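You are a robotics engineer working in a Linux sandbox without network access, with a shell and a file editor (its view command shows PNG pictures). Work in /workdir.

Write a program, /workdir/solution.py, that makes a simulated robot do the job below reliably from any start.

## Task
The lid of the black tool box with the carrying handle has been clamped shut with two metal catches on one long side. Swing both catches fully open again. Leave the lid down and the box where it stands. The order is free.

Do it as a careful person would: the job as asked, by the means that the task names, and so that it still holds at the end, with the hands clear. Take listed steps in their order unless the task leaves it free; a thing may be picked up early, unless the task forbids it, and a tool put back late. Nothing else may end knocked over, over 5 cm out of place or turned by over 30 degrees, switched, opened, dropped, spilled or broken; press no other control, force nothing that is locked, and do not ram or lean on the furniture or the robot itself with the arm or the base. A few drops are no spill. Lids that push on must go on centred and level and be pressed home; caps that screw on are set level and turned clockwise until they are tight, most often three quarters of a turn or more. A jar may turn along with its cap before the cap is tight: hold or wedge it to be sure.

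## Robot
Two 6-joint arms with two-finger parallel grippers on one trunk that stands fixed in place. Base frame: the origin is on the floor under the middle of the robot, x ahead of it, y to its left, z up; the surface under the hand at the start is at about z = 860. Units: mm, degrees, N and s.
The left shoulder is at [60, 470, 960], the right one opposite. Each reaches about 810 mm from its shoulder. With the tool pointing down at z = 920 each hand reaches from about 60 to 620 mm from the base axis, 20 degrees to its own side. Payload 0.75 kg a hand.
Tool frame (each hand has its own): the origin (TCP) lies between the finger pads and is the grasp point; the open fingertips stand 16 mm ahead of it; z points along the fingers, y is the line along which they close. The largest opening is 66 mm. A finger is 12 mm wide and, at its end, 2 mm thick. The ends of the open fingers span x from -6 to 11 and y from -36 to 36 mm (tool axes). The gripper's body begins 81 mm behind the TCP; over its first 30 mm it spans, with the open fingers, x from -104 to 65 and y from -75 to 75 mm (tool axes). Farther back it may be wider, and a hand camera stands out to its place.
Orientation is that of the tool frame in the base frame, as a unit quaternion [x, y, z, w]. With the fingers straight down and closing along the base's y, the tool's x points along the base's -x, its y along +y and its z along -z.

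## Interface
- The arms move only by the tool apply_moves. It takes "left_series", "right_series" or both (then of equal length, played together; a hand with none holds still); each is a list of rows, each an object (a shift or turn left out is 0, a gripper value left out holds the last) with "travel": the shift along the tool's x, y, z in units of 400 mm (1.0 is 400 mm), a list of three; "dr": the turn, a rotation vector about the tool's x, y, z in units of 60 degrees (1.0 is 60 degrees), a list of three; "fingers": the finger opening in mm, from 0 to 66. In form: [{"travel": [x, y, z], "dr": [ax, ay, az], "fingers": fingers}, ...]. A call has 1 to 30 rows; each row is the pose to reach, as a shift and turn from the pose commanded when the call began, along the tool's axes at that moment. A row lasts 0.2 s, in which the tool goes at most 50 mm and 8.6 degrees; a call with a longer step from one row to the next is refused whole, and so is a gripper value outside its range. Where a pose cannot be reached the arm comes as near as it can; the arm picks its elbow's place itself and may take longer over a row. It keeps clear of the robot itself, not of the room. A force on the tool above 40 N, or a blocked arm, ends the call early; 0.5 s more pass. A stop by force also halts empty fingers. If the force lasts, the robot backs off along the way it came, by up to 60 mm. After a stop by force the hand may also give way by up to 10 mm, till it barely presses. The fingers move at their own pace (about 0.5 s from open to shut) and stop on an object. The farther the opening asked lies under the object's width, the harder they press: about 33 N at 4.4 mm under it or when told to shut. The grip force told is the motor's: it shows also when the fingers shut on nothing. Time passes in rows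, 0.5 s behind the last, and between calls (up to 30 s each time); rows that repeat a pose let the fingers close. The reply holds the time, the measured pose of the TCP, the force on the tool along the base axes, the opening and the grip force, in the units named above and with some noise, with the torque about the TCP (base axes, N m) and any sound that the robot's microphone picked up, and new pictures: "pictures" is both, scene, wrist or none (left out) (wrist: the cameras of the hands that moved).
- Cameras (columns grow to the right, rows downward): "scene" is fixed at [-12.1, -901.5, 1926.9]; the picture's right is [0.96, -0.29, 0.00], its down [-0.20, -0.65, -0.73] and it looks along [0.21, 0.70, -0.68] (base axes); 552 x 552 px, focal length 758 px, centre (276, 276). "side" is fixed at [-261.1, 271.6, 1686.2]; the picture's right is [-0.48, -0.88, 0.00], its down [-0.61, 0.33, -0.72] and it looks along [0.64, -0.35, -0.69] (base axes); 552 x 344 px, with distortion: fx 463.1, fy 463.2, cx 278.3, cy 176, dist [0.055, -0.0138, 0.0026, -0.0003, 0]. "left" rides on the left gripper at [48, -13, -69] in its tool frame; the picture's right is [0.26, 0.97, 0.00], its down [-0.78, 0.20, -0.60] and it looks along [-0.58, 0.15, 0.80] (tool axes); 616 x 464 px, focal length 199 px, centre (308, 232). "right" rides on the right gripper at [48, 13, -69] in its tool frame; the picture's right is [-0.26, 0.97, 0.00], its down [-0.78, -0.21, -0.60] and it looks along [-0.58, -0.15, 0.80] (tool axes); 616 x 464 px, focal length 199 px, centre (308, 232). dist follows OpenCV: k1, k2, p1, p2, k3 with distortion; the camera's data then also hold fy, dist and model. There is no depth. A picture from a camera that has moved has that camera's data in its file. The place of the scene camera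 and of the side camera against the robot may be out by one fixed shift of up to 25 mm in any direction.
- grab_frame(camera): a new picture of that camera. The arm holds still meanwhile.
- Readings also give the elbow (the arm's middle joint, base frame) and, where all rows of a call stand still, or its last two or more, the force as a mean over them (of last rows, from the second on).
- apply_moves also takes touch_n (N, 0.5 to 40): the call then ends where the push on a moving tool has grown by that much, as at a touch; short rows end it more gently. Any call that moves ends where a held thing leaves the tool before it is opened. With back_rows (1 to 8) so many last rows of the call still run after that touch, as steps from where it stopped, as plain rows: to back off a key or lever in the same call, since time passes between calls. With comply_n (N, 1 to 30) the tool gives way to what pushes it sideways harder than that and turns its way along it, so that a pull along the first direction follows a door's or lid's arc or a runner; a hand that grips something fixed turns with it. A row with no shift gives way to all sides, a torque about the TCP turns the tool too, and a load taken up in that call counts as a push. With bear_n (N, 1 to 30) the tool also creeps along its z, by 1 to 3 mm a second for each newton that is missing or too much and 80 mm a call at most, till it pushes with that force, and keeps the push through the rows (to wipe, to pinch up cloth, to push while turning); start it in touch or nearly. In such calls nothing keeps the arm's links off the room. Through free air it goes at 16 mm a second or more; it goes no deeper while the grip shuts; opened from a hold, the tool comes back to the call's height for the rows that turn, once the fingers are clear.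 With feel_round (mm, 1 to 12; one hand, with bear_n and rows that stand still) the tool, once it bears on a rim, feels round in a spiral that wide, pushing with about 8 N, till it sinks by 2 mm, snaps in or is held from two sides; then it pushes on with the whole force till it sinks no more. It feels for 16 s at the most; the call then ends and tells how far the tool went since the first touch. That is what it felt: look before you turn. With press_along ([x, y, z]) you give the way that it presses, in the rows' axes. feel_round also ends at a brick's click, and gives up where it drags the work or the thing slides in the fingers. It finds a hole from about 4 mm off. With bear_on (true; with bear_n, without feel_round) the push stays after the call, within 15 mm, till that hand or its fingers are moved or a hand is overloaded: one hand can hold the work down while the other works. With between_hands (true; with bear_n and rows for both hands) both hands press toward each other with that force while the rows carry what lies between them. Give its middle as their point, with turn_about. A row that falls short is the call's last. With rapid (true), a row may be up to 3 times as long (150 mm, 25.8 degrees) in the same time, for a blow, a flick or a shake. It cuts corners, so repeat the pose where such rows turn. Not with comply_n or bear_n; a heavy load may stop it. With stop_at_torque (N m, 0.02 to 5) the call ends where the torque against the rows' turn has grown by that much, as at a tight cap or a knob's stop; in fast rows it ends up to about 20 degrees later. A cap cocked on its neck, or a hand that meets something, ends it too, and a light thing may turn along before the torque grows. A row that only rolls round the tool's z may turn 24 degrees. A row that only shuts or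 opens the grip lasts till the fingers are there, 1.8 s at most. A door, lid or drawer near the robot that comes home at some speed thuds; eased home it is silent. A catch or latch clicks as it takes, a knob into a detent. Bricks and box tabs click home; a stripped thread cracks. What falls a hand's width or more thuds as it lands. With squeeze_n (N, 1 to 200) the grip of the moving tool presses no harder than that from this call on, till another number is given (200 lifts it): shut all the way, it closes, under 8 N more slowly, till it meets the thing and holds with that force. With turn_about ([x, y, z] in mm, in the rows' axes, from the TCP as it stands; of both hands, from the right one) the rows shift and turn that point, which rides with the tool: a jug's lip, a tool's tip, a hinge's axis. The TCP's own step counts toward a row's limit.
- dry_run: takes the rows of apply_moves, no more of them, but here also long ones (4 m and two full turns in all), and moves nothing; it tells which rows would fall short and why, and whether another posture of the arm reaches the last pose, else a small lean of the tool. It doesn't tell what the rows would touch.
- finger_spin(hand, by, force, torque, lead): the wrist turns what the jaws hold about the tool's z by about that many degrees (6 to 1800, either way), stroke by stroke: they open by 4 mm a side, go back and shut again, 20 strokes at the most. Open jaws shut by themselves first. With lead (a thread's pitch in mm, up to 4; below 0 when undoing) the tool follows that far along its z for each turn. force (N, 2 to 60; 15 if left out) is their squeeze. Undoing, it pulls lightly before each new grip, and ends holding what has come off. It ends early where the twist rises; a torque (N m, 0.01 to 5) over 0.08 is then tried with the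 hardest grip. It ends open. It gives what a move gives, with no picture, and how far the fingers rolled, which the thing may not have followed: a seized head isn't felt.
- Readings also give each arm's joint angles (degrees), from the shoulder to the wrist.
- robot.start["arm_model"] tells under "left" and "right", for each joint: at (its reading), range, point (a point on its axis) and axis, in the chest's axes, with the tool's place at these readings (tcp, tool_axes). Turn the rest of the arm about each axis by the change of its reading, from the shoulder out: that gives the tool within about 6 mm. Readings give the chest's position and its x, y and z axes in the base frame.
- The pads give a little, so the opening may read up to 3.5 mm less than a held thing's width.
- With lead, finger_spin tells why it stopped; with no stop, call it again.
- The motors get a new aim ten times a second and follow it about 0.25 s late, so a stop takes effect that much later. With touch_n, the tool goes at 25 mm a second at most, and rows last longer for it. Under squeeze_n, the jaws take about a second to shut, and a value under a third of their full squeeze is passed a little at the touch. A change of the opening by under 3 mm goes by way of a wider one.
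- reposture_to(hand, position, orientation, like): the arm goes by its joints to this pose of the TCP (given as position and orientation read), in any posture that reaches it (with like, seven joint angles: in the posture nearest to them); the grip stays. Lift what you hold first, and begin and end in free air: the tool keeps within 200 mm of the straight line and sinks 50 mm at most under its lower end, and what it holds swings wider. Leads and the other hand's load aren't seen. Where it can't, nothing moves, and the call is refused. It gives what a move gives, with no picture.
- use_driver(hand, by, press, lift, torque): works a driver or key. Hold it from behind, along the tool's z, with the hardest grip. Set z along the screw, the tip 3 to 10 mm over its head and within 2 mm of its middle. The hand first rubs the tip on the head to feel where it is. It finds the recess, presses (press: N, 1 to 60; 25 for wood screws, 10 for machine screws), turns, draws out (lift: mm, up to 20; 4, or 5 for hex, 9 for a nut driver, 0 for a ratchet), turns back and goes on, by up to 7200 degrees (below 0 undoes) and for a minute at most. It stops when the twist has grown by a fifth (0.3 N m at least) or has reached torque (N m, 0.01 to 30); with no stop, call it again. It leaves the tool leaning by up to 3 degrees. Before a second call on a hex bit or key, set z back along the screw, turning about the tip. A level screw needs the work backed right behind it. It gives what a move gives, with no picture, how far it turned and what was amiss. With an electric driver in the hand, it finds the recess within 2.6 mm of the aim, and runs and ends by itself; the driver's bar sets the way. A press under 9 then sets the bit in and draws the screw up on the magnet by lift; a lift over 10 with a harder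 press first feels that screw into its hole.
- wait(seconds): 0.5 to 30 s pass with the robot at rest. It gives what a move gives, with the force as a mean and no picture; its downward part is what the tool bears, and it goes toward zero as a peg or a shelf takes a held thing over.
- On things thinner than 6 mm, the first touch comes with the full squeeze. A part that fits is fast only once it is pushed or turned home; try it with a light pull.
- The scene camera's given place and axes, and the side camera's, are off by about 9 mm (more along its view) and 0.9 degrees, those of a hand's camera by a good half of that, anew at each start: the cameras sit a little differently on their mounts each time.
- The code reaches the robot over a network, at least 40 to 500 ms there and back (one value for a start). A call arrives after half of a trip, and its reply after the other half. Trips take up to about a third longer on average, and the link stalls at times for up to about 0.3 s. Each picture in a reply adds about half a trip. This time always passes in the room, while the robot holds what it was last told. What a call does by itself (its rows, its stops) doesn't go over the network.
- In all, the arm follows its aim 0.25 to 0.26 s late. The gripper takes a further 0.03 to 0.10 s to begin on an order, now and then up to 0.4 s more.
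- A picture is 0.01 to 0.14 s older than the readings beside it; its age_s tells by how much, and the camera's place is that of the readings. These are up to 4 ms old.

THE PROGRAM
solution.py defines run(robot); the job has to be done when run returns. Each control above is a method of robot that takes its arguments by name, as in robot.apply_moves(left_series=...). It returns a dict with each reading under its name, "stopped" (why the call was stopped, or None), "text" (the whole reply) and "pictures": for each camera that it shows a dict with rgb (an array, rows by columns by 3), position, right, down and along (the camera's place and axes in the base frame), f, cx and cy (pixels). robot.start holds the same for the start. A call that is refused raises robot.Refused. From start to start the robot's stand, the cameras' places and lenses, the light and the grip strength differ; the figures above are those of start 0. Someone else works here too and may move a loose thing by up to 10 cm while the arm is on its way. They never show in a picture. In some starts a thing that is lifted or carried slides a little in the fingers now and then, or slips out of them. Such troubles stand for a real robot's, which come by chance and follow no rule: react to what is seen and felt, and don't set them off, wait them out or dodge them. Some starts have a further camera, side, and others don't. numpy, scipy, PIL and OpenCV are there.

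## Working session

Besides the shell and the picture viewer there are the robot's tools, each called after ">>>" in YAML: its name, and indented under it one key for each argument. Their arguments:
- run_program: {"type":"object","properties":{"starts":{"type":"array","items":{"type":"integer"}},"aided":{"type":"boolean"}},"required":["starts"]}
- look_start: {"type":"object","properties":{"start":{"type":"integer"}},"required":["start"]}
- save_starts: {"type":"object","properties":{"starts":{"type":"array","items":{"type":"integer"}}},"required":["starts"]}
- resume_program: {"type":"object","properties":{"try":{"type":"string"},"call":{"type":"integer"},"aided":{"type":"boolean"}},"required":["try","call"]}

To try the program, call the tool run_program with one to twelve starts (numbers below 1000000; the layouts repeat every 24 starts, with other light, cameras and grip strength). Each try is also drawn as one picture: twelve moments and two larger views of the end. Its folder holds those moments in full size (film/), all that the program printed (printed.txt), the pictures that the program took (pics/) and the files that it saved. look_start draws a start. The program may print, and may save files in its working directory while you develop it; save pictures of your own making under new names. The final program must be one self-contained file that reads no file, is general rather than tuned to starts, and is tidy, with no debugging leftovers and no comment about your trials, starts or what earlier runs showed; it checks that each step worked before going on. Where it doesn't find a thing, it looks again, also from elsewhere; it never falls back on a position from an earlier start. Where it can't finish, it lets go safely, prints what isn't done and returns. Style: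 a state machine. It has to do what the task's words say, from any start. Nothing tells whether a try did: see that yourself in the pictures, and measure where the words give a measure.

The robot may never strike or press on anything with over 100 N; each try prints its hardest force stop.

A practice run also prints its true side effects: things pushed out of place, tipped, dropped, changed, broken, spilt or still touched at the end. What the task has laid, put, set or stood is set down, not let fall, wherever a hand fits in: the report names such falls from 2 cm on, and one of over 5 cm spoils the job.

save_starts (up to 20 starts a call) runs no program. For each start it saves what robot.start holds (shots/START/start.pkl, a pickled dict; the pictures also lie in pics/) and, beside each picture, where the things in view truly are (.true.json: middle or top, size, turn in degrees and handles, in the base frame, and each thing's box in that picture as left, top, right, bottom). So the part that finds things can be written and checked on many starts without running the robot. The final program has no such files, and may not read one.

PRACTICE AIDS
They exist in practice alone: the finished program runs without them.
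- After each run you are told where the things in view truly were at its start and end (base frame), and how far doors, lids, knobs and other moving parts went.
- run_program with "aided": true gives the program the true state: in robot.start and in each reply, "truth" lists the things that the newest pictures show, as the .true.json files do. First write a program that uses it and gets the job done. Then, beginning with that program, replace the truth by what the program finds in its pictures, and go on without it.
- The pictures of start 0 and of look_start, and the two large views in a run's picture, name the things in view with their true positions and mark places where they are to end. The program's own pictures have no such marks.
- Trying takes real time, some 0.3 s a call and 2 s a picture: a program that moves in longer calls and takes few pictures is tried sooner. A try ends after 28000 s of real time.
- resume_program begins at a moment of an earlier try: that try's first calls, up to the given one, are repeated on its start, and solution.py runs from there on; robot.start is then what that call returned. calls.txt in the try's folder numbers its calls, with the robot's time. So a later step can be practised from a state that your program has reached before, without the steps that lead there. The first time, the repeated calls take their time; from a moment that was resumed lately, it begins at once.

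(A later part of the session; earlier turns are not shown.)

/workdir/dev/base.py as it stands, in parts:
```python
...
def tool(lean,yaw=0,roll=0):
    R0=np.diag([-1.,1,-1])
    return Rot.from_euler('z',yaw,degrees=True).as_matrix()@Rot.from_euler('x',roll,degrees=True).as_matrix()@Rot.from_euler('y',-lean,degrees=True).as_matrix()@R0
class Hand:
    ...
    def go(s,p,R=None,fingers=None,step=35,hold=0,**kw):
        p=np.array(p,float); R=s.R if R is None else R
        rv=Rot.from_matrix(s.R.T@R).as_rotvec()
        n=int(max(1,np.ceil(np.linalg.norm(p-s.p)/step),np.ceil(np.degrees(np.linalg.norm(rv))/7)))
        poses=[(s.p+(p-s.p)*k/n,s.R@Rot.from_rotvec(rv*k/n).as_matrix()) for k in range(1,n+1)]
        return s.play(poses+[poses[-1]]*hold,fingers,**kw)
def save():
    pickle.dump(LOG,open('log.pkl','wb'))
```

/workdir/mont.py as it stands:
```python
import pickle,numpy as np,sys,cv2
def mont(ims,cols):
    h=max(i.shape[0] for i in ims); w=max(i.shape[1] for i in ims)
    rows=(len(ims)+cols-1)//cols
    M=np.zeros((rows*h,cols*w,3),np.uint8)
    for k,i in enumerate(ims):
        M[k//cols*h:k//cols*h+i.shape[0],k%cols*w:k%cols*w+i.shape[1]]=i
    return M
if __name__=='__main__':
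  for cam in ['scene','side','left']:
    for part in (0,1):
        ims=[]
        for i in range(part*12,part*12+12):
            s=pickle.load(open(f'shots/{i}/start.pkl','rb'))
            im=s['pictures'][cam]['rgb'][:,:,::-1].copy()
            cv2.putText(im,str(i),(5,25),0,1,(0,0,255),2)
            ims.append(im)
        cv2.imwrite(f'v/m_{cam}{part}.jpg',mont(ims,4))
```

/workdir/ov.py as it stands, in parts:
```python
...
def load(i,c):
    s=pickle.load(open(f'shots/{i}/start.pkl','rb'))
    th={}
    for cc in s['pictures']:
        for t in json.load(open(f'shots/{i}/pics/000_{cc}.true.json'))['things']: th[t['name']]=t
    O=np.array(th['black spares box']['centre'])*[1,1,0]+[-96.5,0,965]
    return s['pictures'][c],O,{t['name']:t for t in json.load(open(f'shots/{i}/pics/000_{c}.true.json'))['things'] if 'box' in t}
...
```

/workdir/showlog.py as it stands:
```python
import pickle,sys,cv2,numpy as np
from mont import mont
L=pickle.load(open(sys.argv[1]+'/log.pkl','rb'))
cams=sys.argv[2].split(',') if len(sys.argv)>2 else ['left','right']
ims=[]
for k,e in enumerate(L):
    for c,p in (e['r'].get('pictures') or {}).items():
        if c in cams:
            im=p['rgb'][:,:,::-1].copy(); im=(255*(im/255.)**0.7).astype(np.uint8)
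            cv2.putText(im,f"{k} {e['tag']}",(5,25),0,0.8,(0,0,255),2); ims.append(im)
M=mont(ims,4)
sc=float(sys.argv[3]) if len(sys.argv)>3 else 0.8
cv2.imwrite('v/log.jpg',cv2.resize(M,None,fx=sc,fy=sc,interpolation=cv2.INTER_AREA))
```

View /workdir/v/z.jpg

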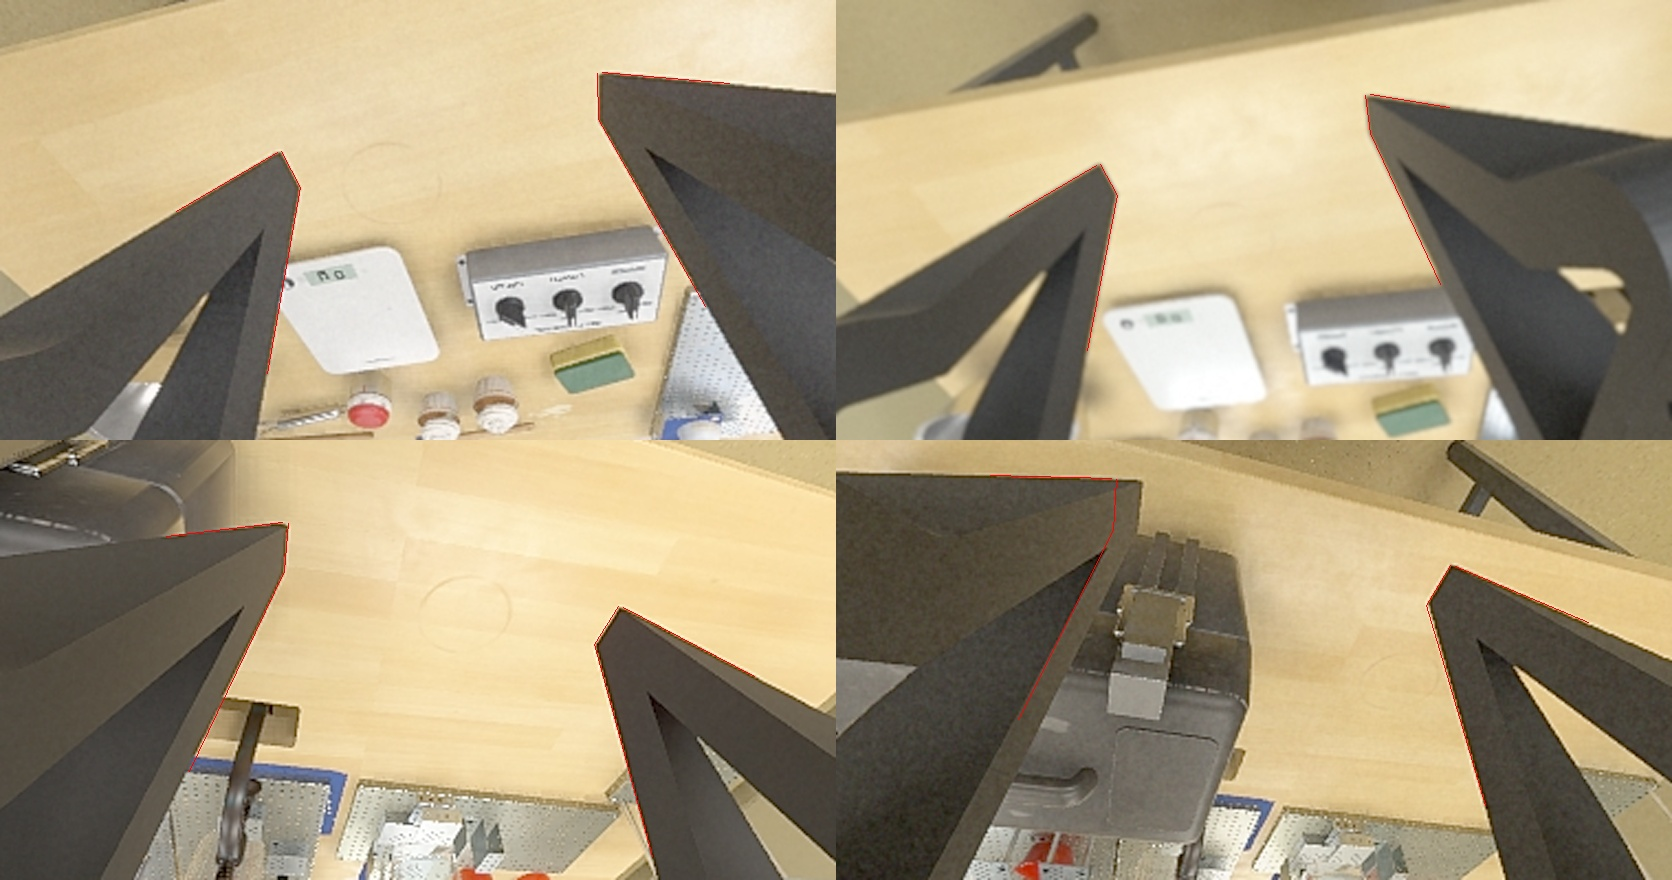

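```bash
cd /workdir && cat dev/base.py > solution.py; cat >> solution.py <<'E'
def run(robot):
    T={t['name']:t for t in robot.start['truth']}
    P=np.array(T['left catch']['pivot'])
    h=Hand(robot,'left')
    R=tool(0,0,-10)
    tip=R@np.array([2.5,0,16])
    def at(x,z,**kw):
        r=h.go(P+[x,0,z]-tip,R,tag=f'{x:.0f},{z:.0f}',**kw)
        for t in r.get('truth',[]):
            if t['name']=='left catch' and np.linalg.norm(t['pivot']-P)>12: return False
        return not r['stopped']
    try:
        at(-30,140,hold=2,fingers=0)
        at(42,100)
        at(42,76,pictures='wrist')
        path=[(x,76) for x in (34,28,24,20,16,12,6,0)]+[(-(74-a/10)*np.sin(np.radians(a)),(74-a/10)*np.cos(np.radians(a))) for a in range(10,121,10)]
        for x,z in path:
            if not at(x,z,step=5,pictures='wrist'): break
        h.go(h.p+[8,0,40],step=15,pictures='wrist')
        at(-60,120,pictures='both')
    finally:
        save()
E
cat > pr.sh <<'E'
#!/bin/bash
grep -v '^   ! stopped' $1/printed.txt | sed 's/stop None {}//; s/  */ /g' | awk '/^ \[/{print l $0; l=""; next} /^ !/{l=l $0; next} {if(l!="")print l; l=$0} END{if(l!="")print l}' | sed 's/\.0\([],)]\)/\1/g' | cut -c1-${2:-230}
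E
chmod +x pr.sh
```

```text
(no output)
```

>>> run_program:
  starts: [6]
  aided: true

```text
start 6: the program ran to its end; ended at 31 s after 25 calls; force stops 0; side effects: none; picture: runs/005_start6/film.png
truly, at the start (base frame, mm): left catch middle [356.0, 184.0, 1012.0], turned to -0.0 degrees (shut 0.0, open 110.0); right catch middle [356.0, 16.0, 1012.0], turned to -0.0 degrees (shut 0.0, open 110.0); black spares box lid middle [449.0, 100.0, 1026.0], turned to -0.0 degrees (shut 0.0, open 105.0); black spares box middle [450.0, 100.0, 921.0], turned -90.0 degrees; belt speed switch middle [647.0, -451.0, 920.0], turned to -45.0 degrees (shut -45.0, open 45.0); lower belt switch middle [647.0, -390.0, 920.0], turned to 0.0 degrees (shut -50.0, open 50.0); upper belt switch middle [647.0, -329.0, 920.0], turned to 0.0 degrees (shut -50.0, open 50.0)
truly, at the end (base frame, mm): left catch middle [305.0, 181.0, 951.0], turned to 110.0 degrees (shut 0.0, open 110.0); right catch middle [357.0, 14.0, 1012.0], turned to -0.0 degrees (shut 0.0, open 110.0); black spares box lid middle [448.0, 100.0, 1026.0], turned to -0.0 degrees (shut 0.0, open 105.0); black spares box middle [449.0, 100.0, 921.0], turned -89.0 degrees; belt speed switch middle [647.0, -451.0, 920.0], turned to -45.0 degrees (shut -45.0, open 45.0); lower belt switch middle [647.0, -390.0, 920.0], turned to 0.0 degrees (shut -50.0, open 50.0); upper belt switch middle [647.0, -329.0, 920.0], turned to 0.0 degrees (shut -50.0, open 50.0)
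truly, parts that move: left catch turns from 0 (shut) to 110 (open) degrees: -0 at the start, -0 to 110 on the way, 110 at the end; right catch turns from 0 (shut) to 110 (open) degrees: -0 at the start, -0 to -0 on the way, -0 at the end; black spares box lid turns from 0 (shut) to 105 (open) degrees: -0 at the start, -0 to -0 on the way, -0 at the end; belt speed switch turns from -45 (shut) to 45 (open) degrees: -45 at the start, -45 to -45 on the way, -45 at the end; lower belt switch turns from -50 (shut) to 50 (open) degrees: 0 at the start, 0 to 0 on the way, 0 at the end; upper belt switch turns from -50 (shut) to 50 (open) degrees: 0 at the start, 0 to 0 on the way, 0 at the end; upright clamp handle slides from 0 (shut) to -43 (open) mm: 0 at the start, 0 to 0 on the way, 0 at the end; upright clamp screw turns from 0 (shut) to 3700 (open) degrees: 7.3 at the start, 7.3 to 7.3 on the way, 7.3 at the end
4.8] w 0.0 25.1 stop None {}
        [(56.7, [349.0, 183.0, 965.0]), (-0.0, [352.0, 15.0, 965.0]), -0.0, ([447.0, 101.0, 921.0], -89.0, 0)]
-53,44 t 18.5 cmd [ 302.6  186.8 1025.1] err [ 2.6 -0.3 -6. ] rerr [0.8 0.8 0. ] F [ 11.9 -10.5   4. ] w 0.0 26.0 stop None {}
        [(64.3, [349.0, 183.0, 965.0]), (-0.0, [352.0, 15.0, 965.0]), -0.0, ([447.0, 101.0, 921.0], -89.0, 0)]
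-59,34 t 19.8 cmd [ 296.6  186.8 1014.8] err [ 2.  -1.1 -5.4] rerr [0.8 0.8 0. ] F [ 11.4 -10.2   3.9] w 0.0 25.5 stop None {}
        [(71.4, [349.0, 183.0, 965.0]), (-0.0, [352.0, 15.0, 965.0]), -0.0, ([447.0, 101.0, 921.0], -89.0, 0)]
-63,23 t 21.1 cmd [ 292.5  186.8 1003.7] err [ 1.9 -0.8 -5.6] rerr [0.8 0.7 0.2] F [ 11.1 -10.7   1.9] w 0.0 25.6 stop None {}
        [(77.5, [349.0, 183.0, 965.0]), (-0.0, [352.0, 15.0, 965.0]), -0.0, ([447.0, 101.0, 921.0], -89.0, 0)]
-65,11 t 22.5 cmd [290.5 186.8 992.2] err [ 1.6 -0.1 -4.2] rerr [0.7 0.6 0.1] F [  9.9 -10.9   2.6] w 0.0 25.9 stop None {}
        [(83.4, [349.0, 183.0, 965.0]), (-0.0, [352.0, 15.0, 965.0]), -0.0, ([447.0, 101.0, 921.0], -89.0, 0)]
-65,0 t 23.8 cmd [290.5 186.8 980.8] err [ 1.4 -0.2 -0.1] rerr [0.4 0.1 0.3] F [ 5.7 -6.7  3.7] w 0.0 25.8 stop None {}
        [(90.1, [349.0, 183.0, 965.0]), (-0.0, [352.0, 15.0, 965.0]), -0.0, ([447.0, 101.0, 921.0], -89.0, 0)]
-63,-11 t 25.1 cmd [292.5 186.8 969.6] err [ 0.4 -1.1  6. ] rerr [-0.4 -0.6  0.3] F [ 1.1 -1.4  6.1] w 0.0 26.0 stop None {}
        [(95.6, [349.0, 183.0, 965.0]), (-0.0, [352.0, 15.0, 965.0]), -0.0, ([447.0, 101.0, 921.0], -89.0, 0)]
-59,-22 t 26.4 cmd [296.3 186.8 959.2] err [-0.3 -1.2  6.1] rerr [-0.4 -0.6 -0.1] F [ 0.8 -2.1  6.7] w 0.0 26.0 stop None {}
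        [(107.4, [349.0, 183.0, 965.0]), (-0.0, [352.0, 15.0, 965.0]), -0.0, ([447.0, 101.0, 921.0], -89.0, 0)]
-54,-31 t 27.8 cmd [301.8 186.8 949.8] err [-2.6 -2.4 13.2] rerr [-1.1 -0.7 -0.1] F [-5.   1.2 18.1] w 0.0 25.8 stop None {}
        [(110.0, [351.0, 182.0, 965.0]), (-0.0, [354.0, 14.0, 965.0]), -0.0, ([449.0, 100.0, 921.0], -89.0, 0)]
 t 29.1 cmd [309.8 186.8 989.8] err [-2.6  1.3 -3.4] rerr [ 0.2  0.3 -0. ] F [-6.2  3.9 -5.6] w 0.0 26.2 stop None {}
        [(110.0, [351.0, 182.0, 965.0]), (-0.0, [354.0, 14.0, 965.0]), -0.0, ([449.0, 100.0, 921.0], -89.0, 0)]
-60,120 t 30.6 cmd [ 295.5  186.8 1100.8] err [  2.4  -0.1 -10.8] rerr [1.1 1.  0.1] F [ 2.5 -0.7 -8. ] w 0.0 25.4 stop None {}
        [(110.0, [351.0, 182.0, 965.0]), (-0.0, [354.0, 14.0, 965.0]), -0.0, ([449.0, 100.0, 921.0], -89.0, 0)]
```

```bash
cd /workdir && ./pr.sh runs/005_start6 | sed 's/cmd \[[^]]*\]//; s/w 0.0 [0-9.]*//' | head -17; python3 showlog.py runs/005_start6 left 0.55
```

```text
-30,140 t 1.4  err [-2.5 1.5 1.3] rerr [ 0. -0.1 0.2] F [-10.4 9.7 -9.4]   [(-0, [353, 184, 965]), (-0, [353, 16, 965]), -0, ([450, 100, 921], -90, 0)]
42,100 t 2.7  err [-4.8 1.5 1.4] rerr [0.2 0.2 0.2] F [-12.5 9.7 -7.1]   [(-0, [353, 184, 965]), (-0, [353, 16, 965]), -0, ([450, 100, 921], -90, 0)]
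42,76 t 3.5  err [-0.2 -0.3 5. ] rerr [-0.2 -0.2 0.2] F [ 2.8 -3.7 6.2]   [(-0, [353, 184, 965]), (-0, [353, 16, 965]), -0, ([450, 100, 921], -90, 0)]
34,76 t 4.7  err [ 5.5 0.5 -2.1] rerr [0.1 0.1 0.2] F [17.5 -8.8 10.9]   [(-0, [353, 184, 965]), (-0, [353, 16, 965]), -0, ([450, 100, 921], -90, 0)]
28,76 t 5.8  err [ 5.8 0.9 -2. ] rerr [0.1 0. 0.3] F [16.8 -9.4 10.5]   [(0.8, [353, 184, 965]), (-0, [353, 16, 965]), -0, ([449, 100, 921], -90, 0)]
24,76 t 6.7  err [ 5.8 1.1 -2. ] rerr [0.1 0.2 0.4] F [16.8 -9.8 11. ]   [(3.9, [353, 184, 965]), (-0, [353, 16, 965]), -0, ([449, 100, 921], -90, 0)]
20,76 t 7.6  err [ 5. 0.9 -1.9] rerr [0.1 0.1 0.3] F [16.2 -9. 11.5]   [(7.3, [353, 184, 965]), (-0, [353, 16, 965]), -0, ([449, 100, 921], -90, 0)]
16,76 t 8.5  err [ 6.1 1. -2. ] rerr [0.1 0. 0.5] F [16.6 -8. 10.2]   [(9, [352, 184, 965]), (-0, [353, 16, 965]), -0, ([449, 100, 921], -90, 0)]
12,76 t 9.4  err [ 5.8 1. -2.1] rerr [0.1 0. 0.5] F [16.4 -9.3 10. ]   [(12, [352, 184, 965]), (-0, [353, 16, 965]), -0, ([449, 100, 921], -90, 0)]
6,76 t 10.6  err [ 6.4 0.9 -1.9] rerr [0.1 0. 0.5] F [16. -8.7 11.2]   [(15.1, [351, 183, 965]), (-0, [353, 15, 965]), -0, ([448, 101, 921], -89, 0)]
0,76 t 11.7  err [ 6.5 0.9 -2. ] rerr [0.2 0. 0.5] F [16.4 -8.6 9.7]   [(18.5, [350, 183, 965]), (-0, [352, 15, 965]), -0, ([448, 101, 921], -89, 0)]
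-13,72 t 13.0  err [ 3.2 -0.9 -8.1] rerr [0.9 1. 0. ] F [ 14. -11.3 5.4]   [(30.7, [349, 183, 965]), (-0, [352, 15, 965]), -0, ([447, 101, 921], -89, 0)]
-25,68 t 14.4  err [ 2.5 -0.9 -7.5] rerr [0.8 1. 0. ] F [ 13.4 -10.8 5.7]   [(40.1, [349, 183, 965]), (-0, [352, 15, 965]), -0, ([447, 101, 921], -89, 0)]
-35,61 t 15.7  err [ 2.1 -1.3 -6.4] rerr [0.8 0.9 0. ] F [ 12.2 -10.8 4.4]   [(48.8, [349, 183, 965]), (-0, [352, 15, 965]), -0, ([447, 101, 921], -89, 0)]
-45,54 t 17.1  err [ 2.5 -0.6 -6.4] rerr [0.8 0.9 0. ] F [ 12.7 -10.9 4.8]   [(56.7, [349, 183, 965]), (-0, [352, 15, 965]), -0, ([447, 101, 921], -89, 0)]
-53,44 t 18.5  err [ 2.6 -0.3 -6. ] rerr [0.8 0.8 0. ] F [ 11.9 -10.5 4. ]   [(64.3, [349, 183, 965]), (-0, [352, 15, 965]), -0, ([447, 101, 921], -89, 0)]
-59,34 t 19.8  err [ 2. -1.1 -5.4] rerr [0.8 0.8 0. ] F [ 11.4 -10.2 3.9]   [(71.4, [349, 183, 965]), (-0, [352, 15, 965]), -0, ([447, 101, 921], -89, 0)]
```

View /workdir/v/log.jpg

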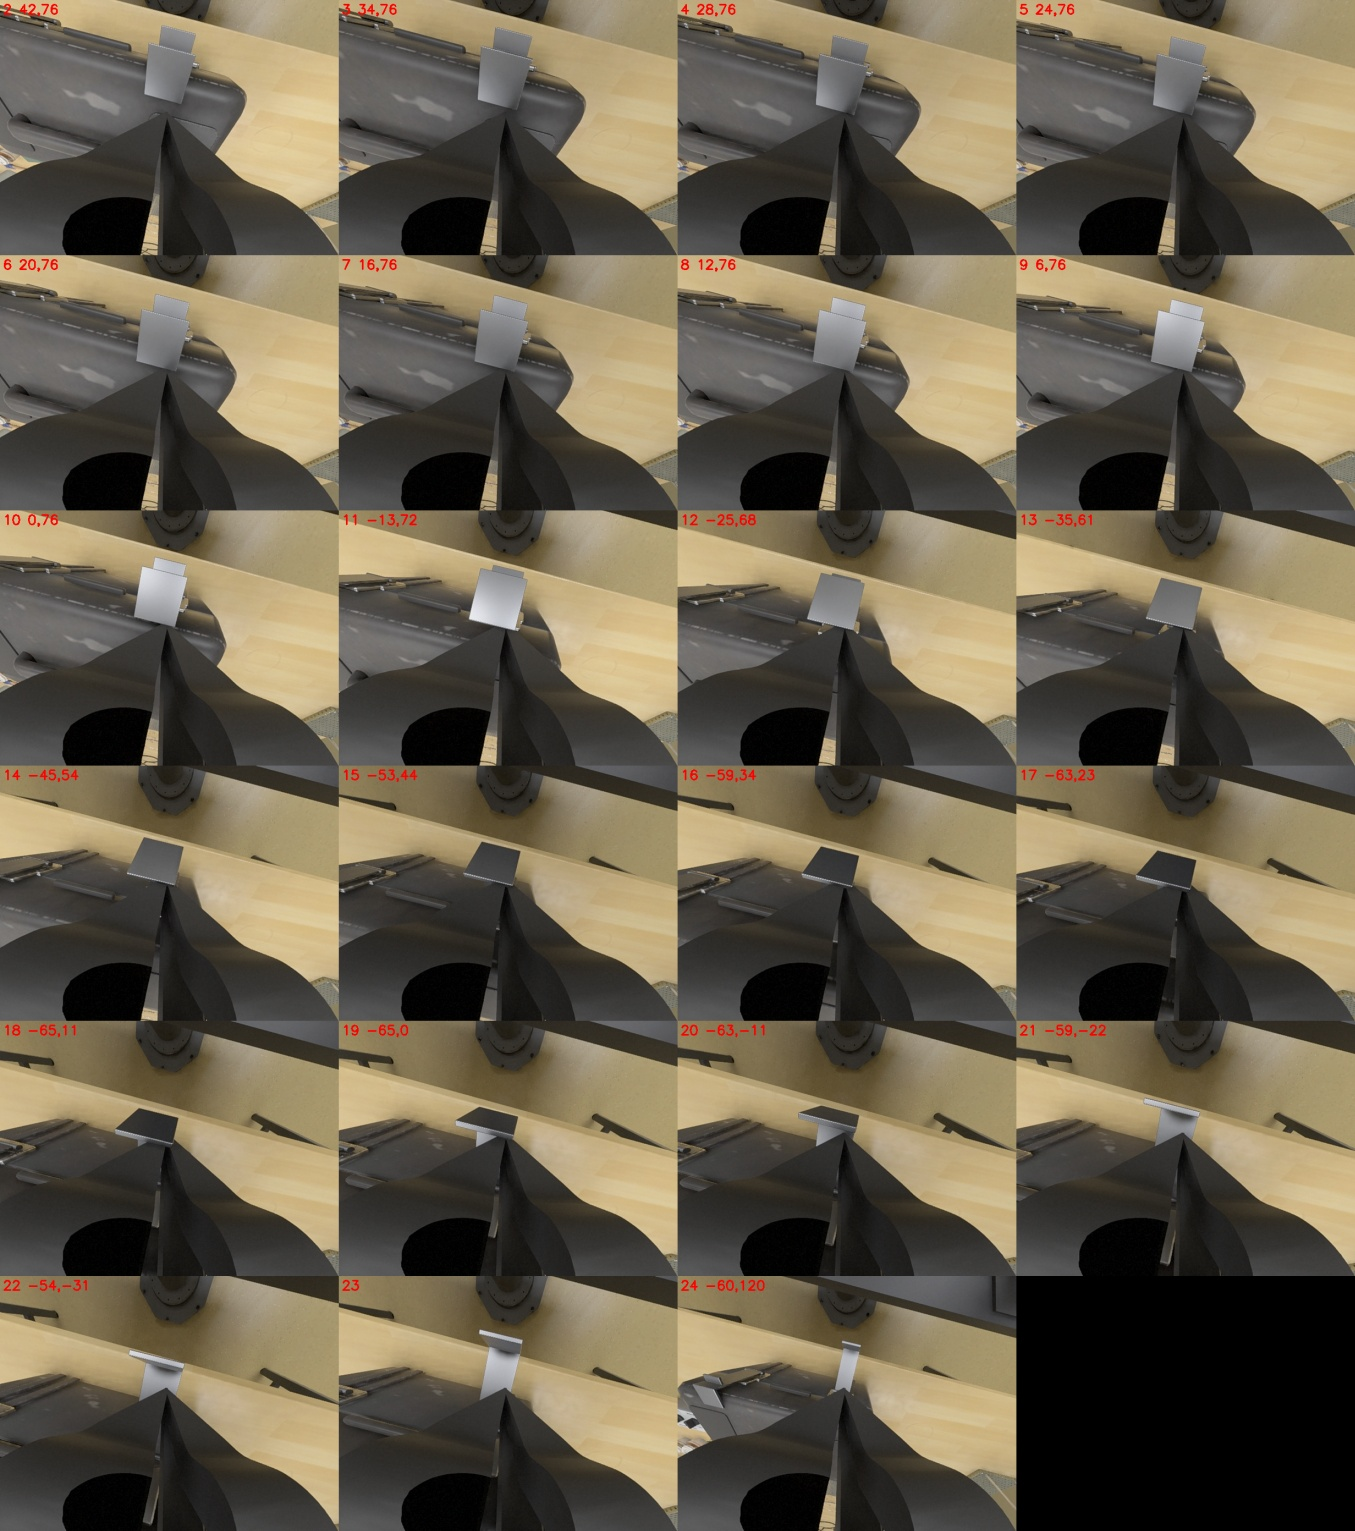

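```bash
cd /workdir && cat > kin.py <<'E'
import numpy as np,pickle
from scipy.spatial.transform import Rotation as Rot
np.set_printoptions(precision=2,suppress=True,linewidth=200)
class Kin:
    def __init__(s,st,side):
        m=st['arm_model'][side]; s.j=[k for k in range(7) if np.any(m['axis'][k])]
        c=np.array([0,0,960.])
        s.at=np.array(m['at'])[s.j]; s.pt=np.array(m['point'])[s.j]+c; s.ax=np.array(m['axis'])[s.j]; s.ax/=np.linalg.norm(s.ax,axis=1)[:,None]
        s.tcp=np.array(m['tcp'])+c; s.R=Rot.from_matrix(np.array(m['tool_axes']).T).as_matrix(); s.range=np.array(m['range'])[s.j]
    def fk(s,q):
        R=np.eye(3); t=np.zeros(3); A=[];P=[]
        Rs=Rot.from_rotvec(s.ax*np.radians(q-s.at)[:,None]).as_matrix()
        for Rj,a,p in zip(Rs,s.ax,s.pt):
            A.append(R@a); P.append(R@p+t); t=t+R@(p-Rj@p); R=R@Rj
        x=R@s.tcp+t; A=np.array(A)
        return x,R@s.R,np.r_[np.cross(A,x-np.array(P)).T,A.T]
    def ik(s,p,R,q):
        q=np.array(q,float)
        for _ in range(30):
            x,Q,J=s.fk(q); e=np.r_[p-x,200*Rot.from_matrix(R@Q.T).as_rotvec()]; J[3:]*=200
            if np.linalg.norm(e)<.02: return q
            d=np.degrees(np.linalg.solve(J.T@J+25*np.eye(6),J.T@e)); q=np.clip(q+d*min(1,20/abs(d).max()),*s.range.T)
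        return None
if __name__=='__main__':
    st=pickle.load(open('shots/6/start.pkl','rb')); K=Kin(st,'left')
    for run,n in (('runs/004_start6',7),('runs/005_start6',30)):
        q0=np.array(st['left_joint angles'])[K.j]
        for e in pickle.load(open(run+'/log.pkl','rb'))[:n]:
            r=e['r']; q=np.array(r['left_joint angles'])[K.j]; x,Q,J=K.fk(q); qc=K.ik(*e['cmd'],q)
            tau=J.T@np.r_[np.array(r['left_ft_force'])/1000,r['left_moment']]
            print(f"{e['tag']:8s}",'dq',(q-q0).round(1),'e',q-qc,'tau',tau.round(1),'fk',(x-r['left_position']).round(1)); q0=q
E
python3 kin.py
```

```text
-30,140  dq [-5.7  5.6 -3.2  7.3 -9.9 -4.2] e [ 0.1  -0.54  0.31 -0.04  0.2   0.52] tau [ 0.3  1.3  4.9 -0.3  3.3  0.1] fk [ 0.2 -0.   0.3]
-30,140  dq [ 0.   0.1 -0.1  0.  -0.1 -0.3] e [ 0.1  -0.44  0.21 -0.04  0.1   0.22] tau [-0.1  0.5  3.4 -0.2  2.6 -0. ] fk [-0.1 -0.   0.2]
50,100   dq [-7.3 11.4 -7.3  0.7 -2.8 -7.7] e [ 0.18 -0.67  0.7  -0.14  0.13  0.26] tau [ 0.8  1.4  5.3 -0.1  3.9  0. ] fk [-0.1 -0.2 -0.4]
50,85    dq [-0.1  0.2  2.1  0.1 -2.7 -0.5] e [ 0.08 -0.12 -0.58 -0.04  0.43  0.19] tau [ 0.4 -2.1 -2.5  0.3 -0.7  0. ] fk [-0.1 -0.1 -0.3]
50,78    dq [-0.1  0.   1.5  0.1 -1.4 -0.1] e [-0.02 -0.02 -0.57  0.06  0.4   0.29] tau [ 0.  -2.1 -2.7  0.1 -0.9  0. ] fk [-0.  -0.2  0. ]
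50,74    dq [ 0.   0.   0.8  0.  -0.8 -0.2] e [-0.02  0.03 -0.59  0.05  0.37  0.2 ] tau [ 0.1 -2.  -2.6  0.2 -0.8  0. ] fk [-0.1  0.1 -0.1]
50,70    dq [ 0.   0.   0.6  0.  -0.6 -0.1] e [-0.02  0.05 -0.8   0.04  0.54  0.21] tau [-0.6 -5.5 -7.1  0.2 -2.5 -0. ] fk [ 0.2 -0.4 -0.1]
-30,140  dq [ -5.7   5.6  -3.1   7.2 -10.   -4.4] e [ 0.1  -0.54  0.41 -0.14  0.1   0.32] tau [ 0.3  1.3  5.  -0.3  3.1  0.1] fk [ 0.3  0.3 -0.1]
42,100   dq [-6.6 10.  -5.5  0.8 -3.4 -7.1] e [ 0.24 -0.76  0.7  -0.07  0.2   0.42] tau [ 0.3  1.5  5.1 -0.3  3.6  0.1] fk [ 0.3 -0.2  0.4]
42,76    dq [-0.2  0.2  3.8  0.  -4.4 -0.8] e [ 0.04 -0.15 -0.68 -0.09  0.52  0.29] tau [ 0.4 -2.  -2.5  0.3 -0.7  0. ] fk [ 0.3  0.2 -0.3]
34,76    dq [ 0.1 -0.3  1.7  0.  -1.   0.1] e [-0.52  0.87 -0.81 -0.02  0.12 -0.2 ] tau [-1.9 -2.7 -6.9 -0.3 -3.8 -0. ] fk [ 0.1  0.3 -0.1]
28,76    dq [ 0.5 -1.   1.3 -0.1 -0.5  0.6] e [-0.53  0.84 -0.84 -0.08  0.04 -0.05] tau [-1.6 -2.6 -6.9 -0.2 -3.9 -0.1] fk [ 0.2 -0.2  0.3]
24,76    dq [ 0.3 -0.6  0.9  0.  -0.2  0.2] e [-0.57  0.88 -0.8  -0.04  0.12 -0.16] tau [-1.5 -2.7 -7.  -0.2 -3.8 -0. ] fk [ 0.1 -0.1 -0.2]
20,76    dq [ 0.4 -0.7  0.9 -0.1 -0.3  0.4] e [-0.52  0.81 -0.75 -0.11  0.08 -0.08] tau [-1.6 -2.9 -7.  -0.3 -3.6 -0.1] fk [ 0.6  0.1 -0. ]
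16,76    dq [ 0.3 -0.5  0.7 -0.1 -0.2  0.3] e [-0.58  0.93 -0.88 -0.17  0.13 -0.1 ] tau [-2.1 -2.4 -6.5 -0.4 -3.6  0. ] fk [ 0.3  0.1 -0.1]
12,76    dq [ 0.4 -0.7  0.9  0.  -0.3  0.4] e [-0.54  0.85 -0.8  -0.14  0.08 -0.04] tau [-1.7 -2.2 -6.6 -0.4 -3.7 -0. ] fk [ 0.2 -0.2  0.2]
6,76     dq [ 0.5 -0.8  1.1 -0.1 -0.3  0.5] e [-0.59  0.97 -0.9  -0.18  0.14 -0.05] tau [-1.7 -2.8 -6.9 -0.3 -3.6 -0.1] fk [ 0.2  0.  -0.2]
0,76     dq [ 0.6 -0.9  1.2 -0.1 -0.4  0.5] e [-0.56  0.97 -0.87 -0.22  0.08 -0.08] tau [-2.  -2.1 -6.5 -0.5 -3.6 -0. ] fk [ 0.1 -0.2 -0.3]
-13,72   dq [ 1.6 -1.3  3.5  0.1 -1.2  1.1] e [-0.2   1.53 -0.51 -0.    0.32 -0.04] tau [-0.7 -0.4 -5.2  0.1 -3.4 -0.1] fk [ 0.1 -0.2  0.2]
-25,68   dq [ 1.2 -1.8  3.  -0.1 -1.4  1. ] e [-0.23  1.4  -0.4   0.02  0.28 -0.11] tau [-0.8 -0.6 -5.2  0.  -3.2 -0. ] fk [0.4 0.2 0.1]
-35,61   dq [ 1.3 -1.5  2.9 -0.1 -1.6  1.1] e [-0.1   1.34 -0.42  0.02  0.31  0.  ] tau [-0.6 -0.2 -4.7  0.1 -3.  -0. ] fk [ 0.1  0.  -0.3]
-45,54   dq [ 0.9 -1.2  2.9 -0.1 -1.9  0.7] e [-0.26  1.29 -0.4   0.    0.26 -0.15] tau [-0.8 -0.4 -5.1  0.1 -3.1 -0. ] fk [0.4 0.1 0. ]
-53,44   dq [ 0.9 -0.8  2.8  0.  -2.   0.6] e [-0.28  1.32 -0.36  0.06  0.29 -0.22] tau [-0.7 -0.2 -4.8 -0.  -2.9 -0. ] fk [ 0.  -0.1 -0.7]
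-59,34   dq [ 0.9 -0.6  2.4 -0.1 -2.1  0.7] e [-0.1   1.2  -0.52 -0.03  0.34  0.02] tau [-0.8 -0.4 -4.8 -0.  -2.8 -0. ] fk [ 0.  -0.1  0.4]
-63,23   dq [ 0.5 -0.1  2.4  0.  -2.3  0.2] e [-0.1   1.22 -0.42 -0.05  0.26 -0.  ] tau [-0.5  0.2 -4.4 -0.  -2.8 -0.1] fk [ 0.  -0.1 -0.1]
-65,11   dq [ 0.2  0.   2.   0.  -2.2  0. ] e [-0.15  1.   -0.4  -0.12  0.28  0.04] tau [-0.2 -0.2 -4.5  0.1 -2.7 -0.1] fk [ 0.4 -0.1 -0.1]
-65,0    dq [ 0.1 -0.1  1.6  0.1 -2.1  0. ] e [-0.05  0.33 -0.41 -0.14  0.33  0.34] tau [-0.  -0.9 -3.3  0.1 -1.5  0. ] fk [-0.2 -0.1 -0. ]
-63,-11  dq [ 0.   0.   1.   0.1 -1.9 -0.4] e [ 0.2  -0.54 -0.6  -0.19  0.45  0.49] tau [ 0.  -1.9 -2.1  0.1 -0.2 -0. ] fk [-0.1 -0.3  0.5]
-59,-22  dq [-0.4  1.   1.   0.2 -2.  -0.9] e [ 0.26 -0.66 -0.36 -0.18  0.25  0.35] tau [ 0.3 -2.2 -2.4  0.3 -0.3  0. ] fk [ 0.  -0.3 -0.1]
-54,-31  dq [-0.5  0.4  0.1  0.6 -0.9 -0.9] e [ 0.42 -1.58 -0.57  0.21  0.88  0.4 ] tau [ 1.2 -6.2 -3.8  0.8  0.9  0. ] fk [-0.  -0.1 -0.3]
         dq [-1.2  0.3 -5.2 -0.5  6.8 -0.1] e [ 0.16  0.04  0.65  0.08 -0.11  0.11] tau [0.7 1.6 3.4 0.2 1.2 0. ] fk [-0.2 -0.3 -0.4]
-60,120  dq [  1.2  -2.2 -17.5  -0.7  20.2   4.1] e [-0.33  1.07  0.7   0.1  -0.32 -0.15] tau [-0.5  3.   1.9 -0.4 -0.5 -0. ] fk [0.1 0.1 0.1]
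```

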